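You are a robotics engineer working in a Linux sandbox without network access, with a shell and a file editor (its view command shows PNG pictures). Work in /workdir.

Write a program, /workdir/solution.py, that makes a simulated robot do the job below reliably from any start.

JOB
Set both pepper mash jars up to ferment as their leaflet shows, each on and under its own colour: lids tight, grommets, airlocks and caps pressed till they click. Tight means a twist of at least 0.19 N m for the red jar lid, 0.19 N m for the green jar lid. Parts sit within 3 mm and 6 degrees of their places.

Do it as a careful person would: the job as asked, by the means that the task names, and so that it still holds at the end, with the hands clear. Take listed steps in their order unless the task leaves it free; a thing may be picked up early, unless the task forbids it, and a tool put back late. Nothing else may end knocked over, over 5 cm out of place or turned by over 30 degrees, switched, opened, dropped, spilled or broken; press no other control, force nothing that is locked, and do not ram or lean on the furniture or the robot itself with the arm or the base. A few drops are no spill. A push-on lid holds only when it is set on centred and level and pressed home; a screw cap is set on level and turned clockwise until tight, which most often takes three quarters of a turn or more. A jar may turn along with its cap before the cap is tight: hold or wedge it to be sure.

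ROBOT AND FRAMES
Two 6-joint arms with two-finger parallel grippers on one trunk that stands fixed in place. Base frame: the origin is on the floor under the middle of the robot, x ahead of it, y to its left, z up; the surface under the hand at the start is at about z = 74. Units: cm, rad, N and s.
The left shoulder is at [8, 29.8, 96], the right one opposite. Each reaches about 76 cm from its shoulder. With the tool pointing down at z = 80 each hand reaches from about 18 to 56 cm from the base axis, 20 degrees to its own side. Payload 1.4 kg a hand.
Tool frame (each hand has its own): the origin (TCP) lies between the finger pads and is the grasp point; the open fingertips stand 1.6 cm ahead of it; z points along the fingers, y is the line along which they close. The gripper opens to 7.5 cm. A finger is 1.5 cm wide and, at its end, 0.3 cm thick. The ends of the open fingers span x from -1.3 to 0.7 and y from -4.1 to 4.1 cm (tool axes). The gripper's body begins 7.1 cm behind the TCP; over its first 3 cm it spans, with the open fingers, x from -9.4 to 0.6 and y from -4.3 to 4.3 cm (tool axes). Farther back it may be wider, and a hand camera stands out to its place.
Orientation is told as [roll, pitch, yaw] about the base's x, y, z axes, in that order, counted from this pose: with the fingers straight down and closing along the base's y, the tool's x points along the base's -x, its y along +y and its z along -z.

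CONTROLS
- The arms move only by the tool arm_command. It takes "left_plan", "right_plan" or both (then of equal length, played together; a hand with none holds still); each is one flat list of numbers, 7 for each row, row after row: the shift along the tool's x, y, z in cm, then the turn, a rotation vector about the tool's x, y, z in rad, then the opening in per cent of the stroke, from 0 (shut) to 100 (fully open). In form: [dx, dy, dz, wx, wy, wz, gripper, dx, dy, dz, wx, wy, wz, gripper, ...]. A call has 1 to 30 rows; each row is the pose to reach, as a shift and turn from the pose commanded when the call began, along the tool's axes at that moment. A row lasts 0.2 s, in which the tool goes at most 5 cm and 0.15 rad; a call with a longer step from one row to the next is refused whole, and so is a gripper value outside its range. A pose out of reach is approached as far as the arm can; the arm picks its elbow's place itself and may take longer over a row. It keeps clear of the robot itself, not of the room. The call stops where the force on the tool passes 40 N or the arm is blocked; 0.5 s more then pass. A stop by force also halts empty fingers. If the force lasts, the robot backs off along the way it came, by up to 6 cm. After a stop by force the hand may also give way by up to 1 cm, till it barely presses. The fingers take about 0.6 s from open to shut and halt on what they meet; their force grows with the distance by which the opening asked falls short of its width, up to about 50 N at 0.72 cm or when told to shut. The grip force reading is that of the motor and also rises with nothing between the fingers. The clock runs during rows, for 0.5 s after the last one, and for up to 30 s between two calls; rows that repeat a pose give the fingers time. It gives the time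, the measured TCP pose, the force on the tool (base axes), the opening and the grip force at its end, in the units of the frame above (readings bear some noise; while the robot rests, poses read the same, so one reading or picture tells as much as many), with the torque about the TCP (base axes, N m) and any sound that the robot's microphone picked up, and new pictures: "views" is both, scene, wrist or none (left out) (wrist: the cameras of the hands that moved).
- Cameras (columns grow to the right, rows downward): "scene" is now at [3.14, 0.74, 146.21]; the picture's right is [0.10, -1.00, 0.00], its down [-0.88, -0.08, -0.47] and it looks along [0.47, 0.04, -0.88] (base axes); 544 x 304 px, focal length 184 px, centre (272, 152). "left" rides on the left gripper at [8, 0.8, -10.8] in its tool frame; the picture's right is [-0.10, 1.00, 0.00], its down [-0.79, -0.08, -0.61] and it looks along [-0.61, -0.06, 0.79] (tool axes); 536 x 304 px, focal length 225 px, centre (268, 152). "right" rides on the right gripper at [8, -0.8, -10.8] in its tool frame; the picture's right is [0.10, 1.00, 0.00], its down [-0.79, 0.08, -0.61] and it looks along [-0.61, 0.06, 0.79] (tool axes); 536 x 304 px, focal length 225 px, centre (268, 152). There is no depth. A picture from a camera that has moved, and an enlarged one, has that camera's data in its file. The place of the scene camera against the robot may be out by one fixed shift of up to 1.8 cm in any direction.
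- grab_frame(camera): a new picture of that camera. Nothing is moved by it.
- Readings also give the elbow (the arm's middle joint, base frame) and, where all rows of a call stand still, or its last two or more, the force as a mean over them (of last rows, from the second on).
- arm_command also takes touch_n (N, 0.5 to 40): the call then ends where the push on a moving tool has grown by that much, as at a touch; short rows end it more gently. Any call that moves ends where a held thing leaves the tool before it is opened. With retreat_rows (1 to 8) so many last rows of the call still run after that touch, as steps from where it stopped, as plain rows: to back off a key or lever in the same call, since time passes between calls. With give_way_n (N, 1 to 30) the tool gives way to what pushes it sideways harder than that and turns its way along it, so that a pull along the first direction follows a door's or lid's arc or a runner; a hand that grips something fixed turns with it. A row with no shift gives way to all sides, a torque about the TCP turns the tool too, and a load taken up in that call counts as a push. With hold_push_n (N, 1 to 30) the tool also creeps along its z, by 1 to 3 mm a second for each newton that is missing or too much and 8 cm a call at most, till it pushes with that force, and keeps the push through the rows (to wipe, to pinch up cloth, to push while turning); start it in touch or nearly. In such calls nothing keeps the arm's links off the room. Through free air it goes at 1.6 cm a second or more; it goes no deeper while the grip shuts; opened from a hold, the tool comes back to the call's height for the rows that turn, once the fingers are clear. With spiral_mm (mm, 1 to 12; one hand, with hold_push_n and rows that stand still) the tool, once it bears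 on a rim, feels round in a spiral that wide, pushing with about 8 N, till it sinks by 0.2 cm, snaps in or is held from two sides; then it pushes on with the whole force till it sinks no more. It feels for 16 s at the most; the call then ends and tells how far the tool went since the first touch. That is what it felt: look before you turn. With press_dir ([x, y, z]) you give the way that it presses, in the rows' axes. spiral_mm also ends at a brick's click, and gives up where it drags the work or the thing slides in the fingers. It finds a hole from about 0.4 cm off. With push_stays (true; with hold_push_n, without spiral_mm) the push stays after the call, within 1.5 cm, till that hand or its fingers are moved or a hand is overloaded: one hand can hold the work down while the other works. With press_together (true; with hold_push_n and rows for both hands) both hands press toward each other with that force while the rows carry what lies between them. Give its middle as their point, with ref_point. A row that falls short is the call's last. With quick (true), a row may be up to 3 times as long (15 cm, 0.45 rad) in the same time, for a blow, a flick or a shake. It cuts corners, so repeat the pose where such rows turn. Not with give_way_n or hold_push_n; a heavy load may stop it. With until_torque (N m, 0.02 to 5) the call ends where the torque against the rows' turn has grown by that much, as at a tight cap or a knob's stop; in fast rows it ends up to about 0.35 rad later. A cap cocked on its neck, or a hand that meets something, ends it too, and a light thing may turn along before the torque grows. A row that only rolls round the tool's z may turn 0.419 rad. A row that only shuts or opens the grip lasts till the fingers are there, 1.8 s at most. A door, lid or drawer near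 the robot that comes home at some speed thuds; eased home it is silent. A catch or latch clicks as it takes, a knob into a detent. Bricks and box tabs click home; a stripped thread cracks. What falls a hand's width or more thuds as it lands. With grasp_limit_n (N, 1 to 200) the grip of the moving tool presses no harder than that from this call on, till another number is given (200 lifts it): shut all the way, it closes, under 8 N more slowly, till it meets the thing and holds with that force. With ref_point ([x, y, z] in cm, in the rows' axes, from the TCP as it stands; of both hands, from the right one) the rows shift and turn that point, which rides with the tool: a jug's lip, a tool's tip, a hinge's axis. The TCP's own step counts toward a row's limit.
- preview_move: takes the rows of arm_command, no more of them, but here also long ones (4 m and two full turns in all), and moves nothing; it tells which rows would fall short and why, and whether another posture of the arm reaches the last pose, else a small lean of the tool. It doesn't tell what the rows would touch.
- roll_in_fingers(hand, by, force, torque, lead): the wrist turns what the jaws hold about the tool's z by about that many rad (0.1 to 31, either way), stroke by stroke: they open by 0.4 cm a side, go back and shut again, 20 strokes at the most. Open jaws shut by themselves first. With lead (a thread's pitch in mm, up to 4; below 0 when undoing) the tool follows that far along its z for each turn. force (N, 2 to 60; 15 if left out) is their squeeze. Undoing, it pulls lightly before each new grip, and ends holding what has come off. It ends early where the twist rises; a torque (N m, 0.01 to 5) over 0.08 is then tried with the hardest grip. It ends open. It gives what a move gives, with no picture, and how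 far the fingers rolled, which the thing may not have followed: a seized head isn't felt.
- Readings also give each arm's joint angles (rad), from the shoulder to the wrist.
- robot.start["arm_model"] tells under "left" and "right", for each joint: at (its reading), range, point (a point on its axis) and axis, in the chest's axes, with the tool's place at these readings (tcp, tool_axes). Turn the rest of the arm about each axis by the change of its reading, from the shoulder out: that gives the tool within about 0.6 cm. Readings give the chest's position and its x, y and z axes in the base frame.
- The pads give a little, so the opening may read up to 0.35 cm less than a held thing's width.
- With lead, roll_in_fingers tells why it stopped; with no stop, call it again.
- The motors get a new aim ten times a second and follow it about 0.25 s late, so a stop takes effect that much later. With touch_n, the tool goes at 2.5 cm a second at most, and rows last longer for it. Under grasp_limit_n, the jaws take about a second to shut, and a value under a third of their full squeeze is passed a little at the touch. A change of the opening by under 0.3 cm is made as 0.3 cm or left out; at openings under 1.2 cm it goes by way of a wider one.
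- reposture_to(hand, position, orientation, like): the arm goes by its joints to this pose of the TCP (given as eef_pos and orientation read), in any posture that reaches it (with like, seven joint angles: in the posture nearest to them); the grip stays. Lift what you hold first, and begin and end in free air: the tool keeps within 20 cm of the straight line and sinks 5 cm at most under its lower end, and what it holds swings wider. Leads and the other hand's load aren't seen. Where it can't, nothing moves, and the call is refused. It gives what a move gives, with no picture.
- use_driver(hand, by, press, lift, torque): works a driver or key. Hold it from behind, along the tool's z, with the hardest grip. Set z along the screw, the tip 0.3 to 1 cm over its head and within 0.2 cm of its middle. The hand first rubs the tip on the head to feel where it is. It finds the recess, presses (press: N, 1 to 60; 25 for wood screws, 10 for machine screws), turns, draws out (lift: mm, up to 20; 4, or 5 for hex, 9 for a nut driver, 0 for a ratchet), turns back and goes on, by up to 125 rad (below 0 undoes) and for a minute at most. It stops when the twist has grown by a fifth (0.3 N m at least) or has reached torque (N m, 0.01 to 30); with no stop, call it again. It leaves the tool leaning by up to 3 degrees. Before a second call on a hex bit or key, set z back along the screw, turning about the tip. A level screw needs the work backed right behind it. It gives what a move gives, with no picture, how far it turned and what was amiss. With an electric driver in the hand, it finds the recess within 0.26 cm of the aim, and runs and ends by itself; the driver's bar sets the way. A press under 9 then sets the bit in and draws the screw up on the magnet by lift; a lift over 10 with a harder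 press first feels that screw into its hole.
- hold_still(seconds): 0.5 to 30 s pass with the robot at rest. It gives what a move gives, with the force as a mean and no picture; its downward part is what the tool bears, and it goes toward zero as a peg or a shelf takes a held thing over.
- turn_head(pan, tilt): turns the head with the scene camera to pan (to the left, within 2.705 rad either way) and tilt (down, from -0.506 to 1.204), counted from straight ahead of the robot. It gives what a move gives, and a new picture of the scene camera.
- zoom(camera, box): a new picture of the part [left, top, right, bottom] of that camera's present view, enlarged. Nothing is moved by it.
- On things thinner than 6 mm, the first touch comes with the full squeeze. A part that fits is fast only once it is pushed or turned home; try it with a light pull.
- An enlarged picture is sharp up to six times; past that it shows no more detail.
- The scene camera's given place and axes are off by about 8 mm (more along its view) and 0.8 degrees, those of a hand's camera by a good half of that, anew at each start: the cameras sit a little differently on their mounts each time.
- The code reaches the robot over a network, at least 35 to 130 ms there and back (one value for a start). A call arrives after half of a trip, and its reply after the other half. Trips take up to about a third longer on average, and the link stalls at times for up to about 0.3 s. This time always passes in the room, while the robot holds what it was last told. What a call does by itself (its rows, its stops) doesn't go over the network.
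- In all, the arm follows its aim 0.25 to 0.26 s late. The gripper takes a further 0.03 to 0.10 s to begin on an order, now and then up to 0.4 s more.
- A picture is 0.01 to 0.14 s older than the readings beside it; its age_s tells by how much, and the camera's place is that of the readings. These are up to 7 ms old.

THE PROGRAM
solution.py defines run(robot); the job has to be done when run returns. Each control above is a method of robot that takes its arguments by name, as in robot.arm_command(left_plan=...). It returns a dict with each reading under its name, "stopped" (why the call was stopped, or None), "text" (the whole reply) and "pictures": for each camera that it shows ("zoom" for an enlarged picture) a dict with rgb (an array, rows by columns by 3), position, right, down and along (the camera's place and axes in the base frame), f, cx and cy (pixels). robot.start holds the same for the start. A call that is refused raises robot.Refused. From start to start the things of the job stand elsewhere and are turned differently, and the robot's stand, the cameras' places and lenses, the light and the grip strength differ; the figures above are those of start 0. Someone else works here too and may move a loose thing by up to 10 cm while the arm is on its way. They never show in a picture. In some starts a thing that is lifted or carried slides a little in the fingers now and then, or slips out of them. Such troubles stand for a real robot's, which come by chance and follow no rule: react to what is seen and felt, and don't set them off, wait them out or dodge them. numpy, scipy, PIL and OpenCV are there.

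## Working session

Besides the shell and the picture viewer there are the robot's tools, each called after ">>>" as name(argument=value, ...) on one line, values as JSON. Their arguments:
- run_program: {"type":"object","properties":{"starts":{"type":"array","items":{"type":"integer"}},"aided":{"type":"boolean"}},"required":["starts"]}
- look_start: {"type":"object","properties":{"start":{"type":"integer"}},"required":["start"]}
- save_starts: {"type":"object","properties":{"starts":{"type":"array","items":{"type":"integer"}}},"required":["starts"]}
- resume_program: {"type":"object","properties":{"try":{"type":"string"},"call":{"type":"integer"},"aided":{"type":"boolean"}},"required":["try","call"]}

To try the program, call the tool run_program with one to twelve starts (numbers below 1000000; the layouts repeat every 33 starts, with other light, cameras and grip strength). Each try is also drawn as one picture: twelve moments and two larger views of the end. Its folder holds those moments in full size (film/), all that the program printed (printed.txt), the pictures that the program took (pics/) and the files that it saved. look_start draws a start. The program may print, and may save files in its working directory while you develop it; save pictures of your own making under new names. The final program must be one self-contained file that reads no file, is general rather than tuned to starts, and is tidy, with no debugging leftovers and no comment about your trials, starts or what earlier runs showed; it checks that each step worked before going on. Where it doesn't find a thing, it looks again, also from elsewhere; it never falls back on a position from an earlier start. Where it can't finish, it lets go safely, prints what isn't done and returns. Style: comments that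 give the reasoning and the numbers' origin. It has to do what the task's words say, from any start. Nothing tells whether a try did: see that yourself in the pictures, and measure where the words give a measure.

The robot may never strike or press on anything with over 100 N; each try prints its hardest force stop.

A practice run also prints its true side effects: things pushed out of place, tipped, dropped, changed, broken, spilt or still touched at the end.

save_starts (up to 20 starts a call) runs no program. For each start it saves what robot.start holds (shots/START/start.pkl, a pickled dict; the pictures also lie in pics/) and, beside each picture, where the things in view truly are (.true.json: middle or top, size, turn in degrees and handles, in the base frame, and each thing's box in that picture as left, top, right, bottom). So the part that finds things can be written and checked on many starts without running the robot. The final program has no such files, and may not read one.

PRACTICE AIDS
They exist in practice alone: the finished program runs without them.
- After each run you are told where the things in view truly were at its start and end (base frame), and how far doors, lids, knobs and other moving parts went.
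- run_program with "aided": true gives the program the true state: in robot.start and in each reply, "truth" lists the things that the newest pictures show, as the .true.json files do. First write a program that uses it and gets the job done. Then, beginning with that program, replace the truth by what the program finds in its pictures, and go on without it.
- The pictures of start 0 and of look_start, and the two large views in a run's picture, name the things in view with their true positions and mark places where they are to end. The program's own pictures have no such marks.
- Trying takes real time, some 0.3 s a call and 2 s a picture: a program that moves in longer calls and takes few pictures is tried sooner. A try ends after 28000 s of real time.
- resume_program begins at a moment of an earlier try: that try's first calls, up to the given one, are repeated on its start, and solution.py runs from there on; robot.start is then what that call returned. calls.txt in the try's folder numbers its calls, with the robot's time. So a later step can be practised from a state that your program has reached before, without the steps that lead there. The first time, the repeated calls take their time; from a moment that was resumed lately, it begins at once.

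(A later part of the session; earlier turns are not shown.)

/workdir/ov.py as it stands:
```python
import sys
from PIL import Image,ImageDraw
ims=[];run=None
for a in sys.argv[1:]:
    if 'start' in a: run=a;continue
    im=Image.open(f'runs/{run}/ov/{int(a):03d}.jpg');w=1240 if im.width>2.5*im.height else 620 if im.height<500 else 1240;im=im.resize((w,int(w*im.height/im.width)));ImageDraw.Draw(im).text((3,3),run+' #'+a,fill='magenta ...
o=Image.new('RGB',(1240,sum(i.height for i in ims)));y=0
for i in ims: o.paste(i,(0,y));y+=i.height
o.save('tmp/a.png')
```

>>> run_program(starts=[2,6,9,4,8,10], aided=true)

```text
start 2: the program ran to its end; ended at 1085 s after 957 calls; force stops 0; side effects: none; picture: runs/025_start2/film.png
truly, at the start (base frame, cm): jar stand middle [55.4, 15.0, 75.6], turned -90.0 degrees; red mash jar middle [43.7, 36.2, 78.6], turned -2.0 degrees; glass weight middle [63.3, 31.1, 75.1], turned -174.0 degrees; white airlock bell middle [52.5, 34.9, 75.5], turned -86.0 degrees; green mash jar middle [56.1, -4.7, 78.6], turned -34.0 degrees; glass weight middle [45.4, -13.5, 75.1], turned 52.0 degrees; white airlock bell middle [64.4, 7.0, 75.5], turned 130.0 degrees; red jar lid middle [43.6, 13.8, 74.9], turned 19.0 degrees; red grommet middle [46.1, 22.7, 74.8], turned 81.0 degrees; red airlock middle [46.5, 52.1, 75.7], turned 151.0 degrees; red airlock cap middle [35.8, 36.5, 74.8], turned 140.0 degrees; green jar lid middle [43.7, 5.2, 74.9], turned 101.0 degrees; green grommet middle [37.1, 18.0, 74.8], turned -173.0 degrees; green airlock middle [61.6, -17.9, 75.7], turned -60.0 degrees; green airlock cap middle [35.7, 12.3, 74.8], turned 111.0 degrees; airlock rack middle [59.0, 43.5, 75.2], turned -90.0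 degrees
truly, at the end (base frame, cm): jar stand middle [55.4, 15.0, 75.6], turned -90.0 degrees; red mash jar middle [56.0, 20.8, 79.8], turned -2.0 degrees; glass weight middle [55.9, 20.6, 82.1], turned 180.0 degrees; green mash jar middle [56.0, 9.2, 79.8], turned -2.0 degrees; glass weight middle [55.9, 9.2, 82.1], turned 91.0 degrees; red jar lid middle [56.0, 20.8, 83.9], turned -78.0 degrees; red grommet middle [56.0, 20.8, 85.0], turned 72.0 degrees; red airlock middle [56.0, 20.8, 87.5], turned 180.0 degrees; red airlock cap middle [56.0, 20.8, 90.7], turned 100.0 degrees; green jar lid middle [56.0, 9.2, 83.9], turned -49.0 degrees; green grommet middle [56.0, 9.2, 85.0], turned -165.0 degrees; green airlock middle [56.0, 9.2, 87.5], turned -121.0 degrees; green airlock cap middle [56.1, 9.2, 90.8], turned 126.0 degrees
red airlock: the red airlock has slid in the fingers
green airlock: the green airlock has slid in the fingers

start 6: the program ran to its end; ended at 383 s after 408 calls; force stops 0; side effects: none; picture: runs/025_start6/film.png
truly, at the start (base frame, cm): jar stand middle [46.5, 4.0, 75.6], turned -91.0 degrees; red mash jar middle [62.2, 33.5, 78.6], turned -138.0 degrees; glass weight middle [30.6, 20.4, 75.1], turned -32.0 degrees; white airlock bell middle [41.4, 30.9, 75.5], turned -93.0 degrees; green mash jar middle [68.7, -22.1, 78.6], turned -65.0 degrees; glass weight middle [29.1, 1.7, 75.1], turned 81.0 degrees; white airlock bell middle [32.7, -25.6, 75.5], turned 127.0 degrees; red jar lid middle [39.6, 25.2, 74.9], turned -4.0 degrees; red grommet middle [32.9, 26.1, 74.8], turned 180.0 degrees; red airlock middle [48.4, 24.3, 75.7], turned -115.0 degrees; red airlock cap middle [33.9, 8.1, 74.8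], turned 71.0 degrees; green jar lid middle [41.5, -12.7, 74.9], turned -163.0 degrees; green grommet middle [30.2, -4.9, 74.8], turned 69.0 degrees; green airlock middle [52.8, -29.8, 75.7], turned -45.0 degrees; green airlock cap middle [29.6, -15.4, 74.8], turned 20.0 degrees; airlock rack middle [49.0, 33.5, 75.2], turned -90.0 degrees
truly, at the end (base frame, cm): jar stand middle [46.5, 4.0, 75.6], turned -91.0 degrees; red mash jar middle [62.2, 33.5, 78.6], turned -138.0 degrees; glass weight middle [30.6, 20.4, 75.1], turned -32.0 degrees; white airlock bell middle [41.4, 30.9, 75.5], turned -93.0 degrees; green mash jar middle [47.0, -1.8, 79.8], turned -94.0 degrees; glass weight middle [46.8, -1.8, 82.1], turned 41.0 degrees; white airlock bell middle [32.7, -25.6, 75.5], turned 127.0 degrees; red jar lid middle [39.6, 25.2, 74.9], turned -4.0 degrees; red grommet middle [32.9, 26.1, 74.8], turned 180.0 degrees; red airlock middle [48.4, 24.3, 75.7], turned -115.0 degrees; red airlock cap middle [33.9, 8.1, 74.8], turned 71.0 degrees; green jar lid middle [47.0, -1.8, 83.9], turned 38.0 degrees; green grommet middle [30.2, -4.9, 74.8], turned 69.0 degrees; green airlock middle [52.8, -29.8, 75.7], turned -45.0 degrees; green airlock cap middle [29.6, -15.4, 74.8], turned 20.0 degrees; airlock rack middle [49.0, 33.5, 75.2], turned -90.0 degrees
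red jar: the red jar is out of reach
red jar: the red jar is out of reach
red jar: the red jar is out of reach
red jar: the red jar is out of reach
red jar: the red jar is out of reach
red jar: the red jar is out of reach
green jar: no free way for the right hand
green jar: no free way for the right hand
green grommet: the green grommet is out of reach
green grommet: the green grommet is out of reach
green grommet: the green grommet is out of reach
green grommet: the green grommet is out of reach
green grommet: the green grommet is out of reach
green grommet: the green grommet is out of reach
Not done: the jar of the red jar
Not done: the weight of the red jar
Not done: the lid of the red jar
Not done: the grommet of the red jar
Not done: the grommet of the green jar
Not done: the airlock of the red jar
Not done: the airlock of the green jar
Not done: the bell of the red jar
Not done: the bell of the green jar
Not done: the cap of the red jar
Not done: the cap of the green jar

start 9: the program ran to its end; ended at 1589 s after 1588 calls; force stops 0; side effects: mash jar green broken; spilled 41 ml or g; something was spilt; picture: runs/025_start9/film.png
truly, at the start (base frame, cm): jar stand middle [58.0, -1.9, 75.6], turned -97.0 degrees; red mash jar middle [62.7, 23.2, 78.6], turned 2.0 degrees; glass weight middle [41.3, -5.9, 75.1], turned 159.0 degrees; white airlock bell middle [36.3, 15.4, 75.5], turned -54.0 degrees; green mash jar middle [51.5, -24.5, 78.6], turned -94.0 degrees; glass weight middle [34.0, -6.4, 75.1], turned 172.0 degrees; white airlock bell middle [41.8, 3.1, 75.5], turned -79.0 degrees; red jar lid middle [45.2, 28.0, 74.9], turned 99.0 degrees; red grommet middle [36.3, 35.8, 74.8], turned -99.0 degrees; red airlock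 middle [78.7, 30.1, 75.7], turned -125.0 degrees; red airlock cap middle [37.1, 23.2, 74.8], turned 61.0 degrees; green jar lid middle [42.3, -20.3, 74.9], turned -71.0 degrees; green grommet middle [39.0, 10.8, 74.8], turned 85.0 degrees; green airlock middle [71.1, -22.8, 75.7], turned -6.0 degrees; green airlock cap middle [45.6, 8.4, 74.8], turned -174.0 degrees; airlock rack middle [59.0, 33.5, 75.2], turned -90.0 degrees
truly, at the end (base frame, cm): jar stand middle [59.4, -1.0, 75.6], turned -92.0 degrees; red mash jar middle [33.4, -12.8, 76.8], turned -82.0 degrees; glass weight middle [60.1, -14.6, 75.1], turned 146.0 degrees; white airlock bell middle [36.3, 15.4, 75.5], turned -54.0 degrees; green mash jar middle [563.7, -1083.4, -6004.1], turned 92.0 degrees; glass weight middle [34.1, -5.8, 75.1], turned 175.0 degrees; white airlock bell middle [45.0, 3.6, 75.5], turned -71.0 degrees; red jar lid middle [45.2, 28.0, 74.9], turned 99.0 degrees; red grommet middle [36.3, 35.8, 74.8], turned -99.0 degrees; red airlock middle [78.7, 30.1, 75.7], turned -125.0 degrees; red airlock cap middle [37.1, 23.2, 74.8], turned 61.0 degrees; green jar lid middle [45.1, -19.4, 74.9], turned -74.0 degrees; green grommet middle [39.0, 10.8, 74.8], turned 85.0 degrees; green airlock middle [71.1, -22.8, 75.7], turned -6.0 degrees; green airlock cap middle [45.6, 8.4, 74.8], turned -174.0 degrees
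red jar: the red jar has slid in the fingers
red jar: the red jar has slid in the fingers
red jar: the red jar is not where it should be
red jar: the red jar is not where it should be
red jar: the red jar is not where it should be
red jar: the red jar is not where it should be
green jar: the green jar doesn't go in
green jar: the green jar doesn't go in
green jar: the green jar doesn't go in
green jar: the green jar is not where it should be
green jar: the green jar has slid in the fingers
green weight: the weight is not where it should be
green weight: the fingers missed the weight
green weight: the fingers missed the weight
green weight: the weight is not where it should be
green weight: the weight is not where it should be
green weight: the fingers missed the weight
green lid: the green lid has slid in the fingers
green lid: the green lid has slid in the fingers
green lid: stopped in row 1 (right hand): the held thing left the tool; the commanded pose is now the measured one
green lid: the fingers missed the green lid
green lid: the green lid has slid in the fingers
green lid: the green lid has slid in the fingers
Not done: the jar of the red jar
Not done: the weight of the red jar
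Not done: the weight of the green jar
Not done: the lid of the red jar
Not done: the lid of the green jar
Not done: the grommet of the red jar
Not done: the grommet of the green jar
Not done: the airlock of the red jar
Not done: the airlock of the green jar
Not done: the bell of the red jar
Not done: the bell of the green jar
Not done: the cap of the red jar
Not done: the cap of the green jar

start 4: the program ran to its end; ended at 969 s after 829 calls; force stops 0; side effects: none; picture: runs/025_start4/film.png
truly, at the start (base frame, cm): jar stand middle [53.9, 3.6, 75.6], turned -91.0 degrees; red mash jar middle [58.1, 24.0, 78.6], turned -89.0 degrees; glass weight middle [32.5, 24.5, 75.1], turned -92.0 degrees; white airlock bell middle [40.3, 8.4, 75.5], turned -103.0 degrees; green mash jar middle [46.6, -14.6, 78.6], turned -70.0 degrees; glass weight middle [30.2, -12.6, 75.1], turned -148.0 degrees; white airlock bell middle [37.1, -11.7, 75.5], turned 173.0 degrees; red jar lid middle [46.3, 23.6, 74.9], turned -33.0 degrees; red grommet middle [44.1, 2.6, 74.8], turned 3.0 degrees; red airlock middle [45.8, 34.7, 75.7], turned 129.0 degrees; red airlock cap middle [28.4, 38.1, 74.8], turned -49.0 degrees; green jar lid middle [39.9, -5.0, 74.9], turned 89.0 degrees; green grommet middle [35.3, 1.8, 74.8], turned -1.0 degrees; green airlock middle [28.8, -20.3, 75.7], turned 127.0 degrees; green airlock cap middle [28.9, 5.7, 74.8], turned 93.0 degrees; airlock rack middle [54.0, 33.5, 75.2], turned -90.0 degrees
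truly, at the end (base frame, cm): jar stand middle [53.9, 3.6, 75.6], turned -91.0 degrees; red mash jar middle [54.6, 9.3, 79.8], turned -93.0 degrees; glass weight middle [54.4, 9.4, 82.1], turned -44.0 degrees; green mash jar middle [54.5, -2.2, 79.8], turned -2.0 degrees; glass weight middle [54.4, -2.1, 82.1], turned -107.0 degrees; red jar lid middle [54.6, 9.3, 83.9], turned -167.0 degrees; red grommet middle [54.6, 9.3, 85.0], turned -1.0 degrees; red airlock middle [54.6, 9.3, 87.5], turned 154.0 degrees; red airlock cap middle [54.7, 9.3, 90.8], turned -174.0 degrees; green jar lid middle [54.5, -2.2, 83.9], turned -13.0 degrees; green grommet middle [54.5, -2.2, 85.0], turned 8.0 degrees; green airlock middle [54.5, -2.2, 87.5], turned -136.0 degrees; green airlock cap middle [54.6, -2.2, 90.8], turned 148.0 degrees

start 8: the program ran to its end; ended at 822 s after 751 calls; force stops 0; side effects: mash jar green broken; spilled 41 ml or g; something was spilt; picture: runs/025_start8/film.png
truly, at the start (base frame, cm): jar stand middle [50.1, 7.0, 75.6], turned -49.0 degrees; red mash jar middle [49.9, 25.0, 78.6], turned 153.0 degrees; glass weight middle [31.8, 20.1, 75.1], turned -95.0 degrees; white airlock bell middle [40.7, 38.7, 75.5], turned 18.0 degrees; green mash jar middle [53.4, -14.9, 78.6], turned 34.0 degrees; glass weight middle [31.3, 3.0, 75.1], turned -101.0 degrees; white airlock bell middle [44.6, -19.2, 75.5], turned 152.0 degrees; red jar lid middle [39.4, 26.5, 74.9], turned 23.0 degrees; red grommet middle [69.9, 31.0, 74.8], turned 67.0 degrees; red airlock middle [58.6, 29.7, 75.7], turned -97.0 degrees; red airlock cap middle [35.1, 35.2, 74.8], turned -92.0 degrees; green jar lid middle [38.7, -10.9,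 74.9], turned 79.0 degrees; green grommet middle [28.7, -5.0, 74.8], turned 117.0 degrees; green airlock middle [62.9, -28.4, 75.7], turned 109.0 degrees; green airlock cap middle [38.8, -22.1, 74.8], turned -178.0 degrees; airlock rack middle [53.9, 33.5, 75.2], turned -91.0 degrees
truly, at the end (base frame, cm): jar stand middle [49.6, 9.7, 75.6], turned -54.0 degrees; red mash jar middle [46.8, 14.8, 79.8], turned 125.0 degrees; glass weight middle [31.8, 20.1, 75.1], turned -95.0 degrees; green mash jar middle [563.8, -1084.8, -5997.7], turned -175.0 degrees; glass weight middle [31.3, 3.0, 75.1], turned -101.0 degrees; white airlock bell middle [44.6, -19.2, 75.5], turned 152.0 degrees; red jar lid middle [46.8, 14.8, 83.9], turned -102.0 degrees; red grommet middle [46.8, 14.8, 85.0], turned 24.0 degrees; red airlock middle [46.8, 14.8, 87.5], turned 167.0 degrees; red airlock cap middle [46.8, 14.8, 90.8], turned -111.0 degrees; green jar lid middle [53.6, 5.3, 76.1], turned -5.0 degrees; green grommet middle [28.7, -5.0, 74.8], turned 117.0 degrees; green airlock middle [62.9, -28.4, 75.7], turned 109.0 degrees; green airlock cap middle [38.8, -22.1, 74.8], turned -178.0 degrees
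red weight: the weight is not where it should be
red weight: the weight is not where it should be
red weight: the weight is not where it should be
red weight: the weight is not where it should be
red weight: the weight is not where it should be
red weight: the weight is not where it should be
green weight: the weight is not where it should be
green weight: the weight is not where it should be
green weight: the weight is not where it should be
green weight: the weight is not where it should be
green weight: the weight is not where it should be
green weight: the weight is not where it should be
green lid: the green lid doesn't sit right
green lid: the fingers missed the green lid
green lid: the fingers missed the green lid
green lid: the fingers missed the green lid
green lid: the fingers missed the green lid
green lid: the fingers missed the green lid
Not done: the weight of the red jar
Not done: the weight of the green jar
Not done: the lid of the green jar
Not done: the grommet of the green jar
Not done: the airlock of the green jar
Not done: the bell of the green jar
Not done: the cap of the green jar

start 10: the program ran to its end; ended at 937 s after 830 calls; force stops 0; side effects: mash jar green broken; spilled 41 ml or g; something was spilt; picture: runs/025_start10/film.png
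truly, at the start (base frame, cm): jar stand middle [60.4, 5.2, 75.6], turned 88.0 degrees; red mash jar middle [37.9, 27.6, 78.6], turned -156.0 degrees; glass weight middle [35.3, 10.7, 75.1], turned -79.0 degrees; white airlock bell middle [47.8, -0.5, 75.5], turned 57.0 degrees; green mash jar middle [73.8, -24.2, 78.6], turned 72.0 degrees; glass weight middle [50.8, -13.4, 75.1], turned -79.0 degrees; white airlock bell middle [43.4, -6.0, 75.5], turned 37.0 degrees; red jar lid middle [36.0, -5.7, 74.9], turned 78.0 degrees; red grommet middle [61.9, -13.5, 74.8], turned -100.0 degrees; red airlock middle [70.7, 30.7, 75.7], turned 82.0 degrees; red airlock cap middle [48.4, 34.7, 74.8], turned 101.0 degrees; green jar lid middle [43.3, 6.4, 74.9], turned 101.0 degrees; green grommet middle [51.0, 4.5, 74.8], turned 174.0 degrees; green airlock middle [48.8, -22.0, 75.7], turned -159.0 degrees; green airlock cap middle [40.5, -21.8, 74.8], turned 150.0 degrees
truly, at the end (base frame, cm): jar stand middle [46.6, -16.4, 75.6], turned 117.0 degrees; red mash jar middle [48.6, -21.9, 79.8], turned -151.0 degrees; glass weight middle [62.9, -5.3, 75.1], turned -95.0 degrees; white airlock bell middle [40.0, -5.6, 75.5], turned -68.0 degrees; glass weight middle [52.3, -29.4, 75.1], turned 27.0 degrees; white airlock bell middle [35.8, -10.2, 75.5], turned -4.0 degrees; red jar lid middle [64.1, 0.2, 74.9], turned 44.0 degrees; red grommet middle [62.0, -13.7, 74.8], turned -88.0 degrees; red airlock middle [70.7, 30.7, 75.7], turned 82.0 degrees; red airlock cap middle [48.4, 34.7, 74.8], turned 101.0 degrees; green jar lid middle [63.2, 11.1, 74.9], turned -23.0 degrees; green grommet middle [42.1, -0.7, 74.8], turned 167.0 degrees; green airlock middle [48.8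, -30.8, 75.7], turned 90.0 degrees; green airlock cap middle [40.5, -21.8, 74.8], turned 150.0 degrees
red jar: the red jar has slid in the fingers
red jar: stopped in row 4 (left hand): the held thing left the tool; the commanded pose is now the measured one
red weight: the right hand has fallen short
red weight: the weight is not where it should be
red weight: the weight is not where it should be
red weight: the weight is not where it should be
red weight: the weight is not where it should be
While backing off: stopped in row 16 (right hand): the held thing left the tool; the commanded pose is now the measured one
red weight: the weight is not where it should be
green weight: the weight is not where it should be
green weight: the weight is not where it should be
green weight: the weight is not where it should be
green weight: the weight is not where it should be
green weight: the weight is not where it should be
green weight: the weight is not where it should be
red lid: the fingers missed the red lid
red lid: the red lid is not where it should be
red lid: no free way for the right hand
red lid: no free way for the right hand
red lid: no free way for the right hand
red lid: the fingers missed the red lid
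green lid: the fingers missed the green lid
green lid: no room for the left hand
green lid: no room for the left hand
green lid: no room for the left hand
green lid: no room for the left hand
green lid: no room for the left hand
Not done: the weight of the red jar
Not done: the weight of the green jar
Not done: the lid of the red jar
Not done: the lid of the green jar
Not done: the grommet of the red jar
Not done: the grommet of the green jar
Not done: the airlock of the red jar
Not done: the airlock of the green jar
Not done: the bell of the red jar
Not done: the bell of the green jar
Not done: the cap of the red jar
Not done: the cap of the green jar
```

```bash
cd /workdir && grep -h "yaw-hand" runs/025*/log.txt | cut -c9-60 | paste - - | head -24; for s in 9 8 10; do echo "--- $s"; grep -v "second look" runs/025_start$s/log.txt | head -34 | cut -c1-135; done
```

```text
yaw-hand: est -5.2 true -5.9	yaw-hand lifted: est -5.5 true -4.9
yaw-hand: est 5.0 true 3.3	yaw-hand: est -5.7 true -11.4
yaw-hand lifted: est -5.6 true -5.2	yaw-hand: est 11.1 true 8.8
yaw-hand lifted: est 11.6 true 11.2	yaw-hand: est -5.5 true -5.8
yaw-hand lifted: est -5.6 true -5.9	yaw-hand: est -4.9 true -5.6
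yaw-hand lifted: est -5.0 true -4.6	yaw-hand: est 4.9 true 7.7
yaw-hand lifted: est 4.8 true 6.6	yaw-hand: est -5.1 true -8.6
yaw-hand lifted: est -5.2 true -8.5	yaw-hand: est 5.1 true 4.1
yaw-hand lifted: est 5.0 true 4.0	yaw-hand: est -5.3 true -4.6
yaw-hand lifted: est -5.2 true -4.5	yaw-hand: est -4.8 true -4.3
yaw-hand lifted: est -4.8 true -4.4	yaw-hand: est 5.1 true 3.5
yaw-hand lifted: est 5.1 true 4.6	yaw-hand: est -4.8 true -5.1
yaw-hand: est 5.2 true 0.6	yaw-hand: est -4.8 true -4.3
yaw-hand lifted: est -4.8 true -2.3	yaw-hand: est 4.9 true 11.1
yaw-hand lifted: est 4.5 true 8.9	yaw-hand: est -5.2 true -1.4
yaw-hand lifted: est -5.4 true -1.7	yaw-hand: est -4.8 true 2.9
yaw-hand lifted: est -4.6 true 1.7	yaw-hand: est 5.2 true 7.5
yaw-hand lifted: est 4.7 true 3.3	
--- 9
survey #4 t9 missing ['bell']
== red jar t30 call 17
  pick red jar [65.44 22.92 78.57] left [ 0.95 40.    0.    0.95] #6
    jar yaw-hand: est -4.8 true -5.1
    SLID #10 [ 1.5  0.  -1.8  0.  -0.  -0. ]
TROUBLE the red jar has slid in the fingers #10 call 42 ['bring', 'fetch', 'pick_up', 'pick_up', 'see', 'see']
survey #13 t73 missing []
== red jar t73 call 61
  pick red jar [58.65 23.34 78.58] left [ 1.24 40.    0.    0.93] #13
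    jar yaw-hand: est 5.2 true 0.6
    SLID #17 [ 2.83  0.   -3.05  0.   41.78 -0.  ]
TROUBLE the red jar has slid in the fingers #17 call 79 ['bring', 'fetch', 'pick_up', 'pick_up', 'see', 'see']
    SLID #18 [ -1.52   0.     1.19  -0.   -35.81   0.  ]
survey #20 t112 missing []
== red jar t112 call 97
  pick red jar [ 36.59 -13.47  78.57] left [ 1.56 50.    0.    0.93] #20
TROUBLE the red jar is not where it should be #22 call 102 ['bring', 'fetch', 'pick_up', 'pick_up', 'see', 'see']
survey #24 t128 missing []
== red jar t128 call 110
  pick red jar [ 36.45 -13.44  78.57] left [ 1.88 40.    0.    0.93] #24
TROUBLE the red jar is not where it should be #26 call 115 ['bring', 'fetch', 'pick_up', 'pick_up', 'see', 'see']
survey #28 t141 missing []
== red jar t141 call 123
  pick red jar [ 36.46 -13.43  78.57] left [ 2.14 45.    0.    0.93] #28
TROUBLE the red jar is not where it should be #30 call 128 ['bring', 'fetch', 'pick_up', 'pick_up', 'see', 'see']
survey #32 t155 missing []
== red jar t155 call 136
  pick red jar [ 36.41 -13.42  78.57] left [ 2.42 50.    0.    0.95] #32
TROUBLE the red jar is not where it should be #34 call 141 ['bring', 'fetch', 'pick_up', 'pick_up', 'see', 'see']
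survey #36 t169 missing []
== green jar t169 call 149
  pick green jar [ 53.44 -25.37  78.57] right [ 0.95 35.    0.    0.96] #36
    jar yaw-hand: est -4.8 true -4.3
    jar yaw-hand lifted: est -4.8 true -2.3
--- 8
survey #4 t9 missing []
== red jar t31 call 17
  pick red jar [49.76 24.78 78.57] left [ 0.99 15.    0.    0.99] #6
    jar yaw-hand: est -4.8 true -4.3
    jar yaw-hand lifted: est -4.8 true -4.4
    picked gap 5.69 hold err [-0.    0.09  0.04 -0.36  0.12 -0.2 ] t49
  at seat left lean 15 gap 5.69 stroke 0 r 44
  look t54 est [-0.25  0.02] z 4.37 tilt 0.3 | true [-0.23  0.06] z 4.30 tilt 0/0 #10 met 0.59 0.65
  look t56 est [-0.1  -0.13] z 3.42 tilt 0.1 | true [-0.13 -0.14] z 3.40 tilt 0/0 #11 met 0.60 0.65
  look t62 est [ 0.06 -0.06] z 3.45 tilt 0.7 | true [ 0.07 -0.04] z 3.30 tilt 1/0 #12 met 0.59 0.64
  sunk(aim 0, 2) True t65 est [-0.07  0.04] z 2.35 tilt 0.5  
  look t69 est [-0.11  0.01] z 1.26 tilt 0.4 | true [-0.03  0.06] z 1.20 tilt 0/0 #13 met 0.56 0.62
== green jar t69 call 54
  pick green jar [ 52.7  -15.44  78.57] left [ 0.62 60.    0.    0.94] #13
    jar yaw-hand: est 5.1 true 3.5
    jar yaw-hand lifted: est 5.1 true 4.6
    picked gap 5.66 hold err [-0.01 -0.1   0.07  0.67 -0.1  -0.14] t83
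  at seat left lean 59 gap 5.66 stroke 0 r 55
  look t90 est [-0.09  0.09] z 4.69 tilt 0.1 | true [-0.03  0.1 ] z 4.60 tilt 0/0 #17 met 0.85 0.57
  look t92 est [-0.27  0.19] z 3.29 tilt 0.9 | true [-0.13  0.2 ] z 3.20 tilt 0/0 #18 met 0.66 0.59
  look t101 est [0.01 0.  ] z 3.37 tilt 0.3 | true [ 0.17 -0.  ] z 3.30 tilt 1/0 #19 met 0.73 0.64
  sunk(aim 0, 3) True t105 est [-0.14  0.16] z 2.28 tilt 0.3  
  look t109 est [-0.12  0.05] z 1.10 tilt 0.5 | true [-0.03 -0.  ] z 1.20 tilt 0/0 #20 met 0.40 0.70
== red weight t109 call 92
  pick weight [31.58 19.76 75.08] left [ 0.99 15.    0.    1.  ] #20
TROUBLE the weight is not where it should be #22 call 97 ['bring', 'fetch', 'pick_up', 'pick_up', 'see', 'see']
survey #24 t121 missing []
== red weight t121 call 105
  pick weight [31.58 19.73 75.08] left [1.35 5.   0.   1.  ] #24
TROUBLE the weight is not where it should be #26 call 110 ['bring', 'fetch', 'pick_up', 'pick_up', 'see', 'see']
survey #28 t132 missing []
== red weight t132 call 118
  pick weight [31.59 19.72 75.08] left [1.72 5.   0.   1.  ] #28
TROUBLE the weight is not where it should be #30 call 123 ['bring', 'fetch', 'pick_up', 'pick_up', 'see', 'see']
--- 10
survey #4 t8 missing []
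== red jar t29 call 15
  pick red jar [38.1  27.8  78.58] right [ 0.67 60.    0.    0.92] #6
    jar yaw-hand: est -5.2 true -5.9
    jar yaw-hand lifted: est -5.5 true -4.9
    picked gap 5.7 hold err [ 0.04 -0.   -0.4   0.25 -0.46  0.52] t42
  at seat right lean 60 gap 5.7 stroke 0 r 62
    SLID #12 [ 1.5  -0.    2.25  0.   -0.   -0.  ]
TROUBLE the red jar has slid in the fingers #12 call 36 ['bring', 'look', 'see', 'see']
  sunk(aim 1, 2) False t69 est [-23.93  20.76] z 0.11 tilt 4.3  
survey #15 t80 missing []
== red jar t80 call 53
  pick red jar [35.8  20.83 78.57] left [ 1.15 45.    0.    0.92] #15
    jar yaw-hand: est 5.0 true 3.3
   [100] STOP stopped in row 4 (left hand): the held thing left the tool; the commanded pose is now the measured one
TROUBLE stopped in row 4 (left hand): the held thing left the tool; the commanded pose is now the measured one #17 call 68 ['bring', 'f
    SLID #18 [ 2.72  0.    1.62 -0.    5.97  0.  ]
survey #20 t123 missing []
== red jar t123 call 91
  pick red jar [43.98 27.   78.58] left [ 1.3  45.    0.    0.92] #20
    jar yaw-hand: est -5.7 true -11.4
    jar yaw-hand lifted: est -5.6 true -5.2
    picked gap 5.66 hold err [ 0.09  0.01 -0.24  0.39  0.57  0.62] t140
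  at seat left lean 44 gap 5.66 stroke 0 r 61
  look t146 est [-0.45 -0.07] z 4.06 tilt 0.6 | true [-0.33 -0.13] z 3.80 tilt 1/0 #24 met 0.67 0.62
  look t148 est [0.13 0.1 ] z 3.42 tilt 0.1 | true [ 0.27 -0.03] z 3.20 tilt 1/0 #25 met 0.63 0.68
  look t150 est [-0.06  0.03] z 3.06 tilt 0.5 | true [ 0.07 -0.03] z 2.80 tilt 1/0 #26 met 0.48 0.69
  look t154 est [-0.02 -0.08] z 3.40 tilt 0.8 | true [ 0.07 -0.13] z 3.20 tilt 0/0 #27 met 0.44 0.69
  sunk(aim 1, 2) True t158 est [-0.08  0.09] z 2.36 tilt 0.7  
  look t163 est [-0.16 -0.04] z 1.32 tilt 0.6 | true [-0.03 -0.03] z 1.20 tilt 0/0 #28 met 0.48 0.65
== green jar t163 call 131
  pick green jar [ 75.21 -22.26  78.57] right [ 0.91 70.    1.    0.98] #28
    jar yaw-hand: est 11.1 true 8.8
    jar yaw-hand lifted: est 11.6 true 11.2
```

```bash
cd /workdir && ./py ov.py 025_start9 9 10 025_start10 12 025_start8 22
```

```text
(no output)
```

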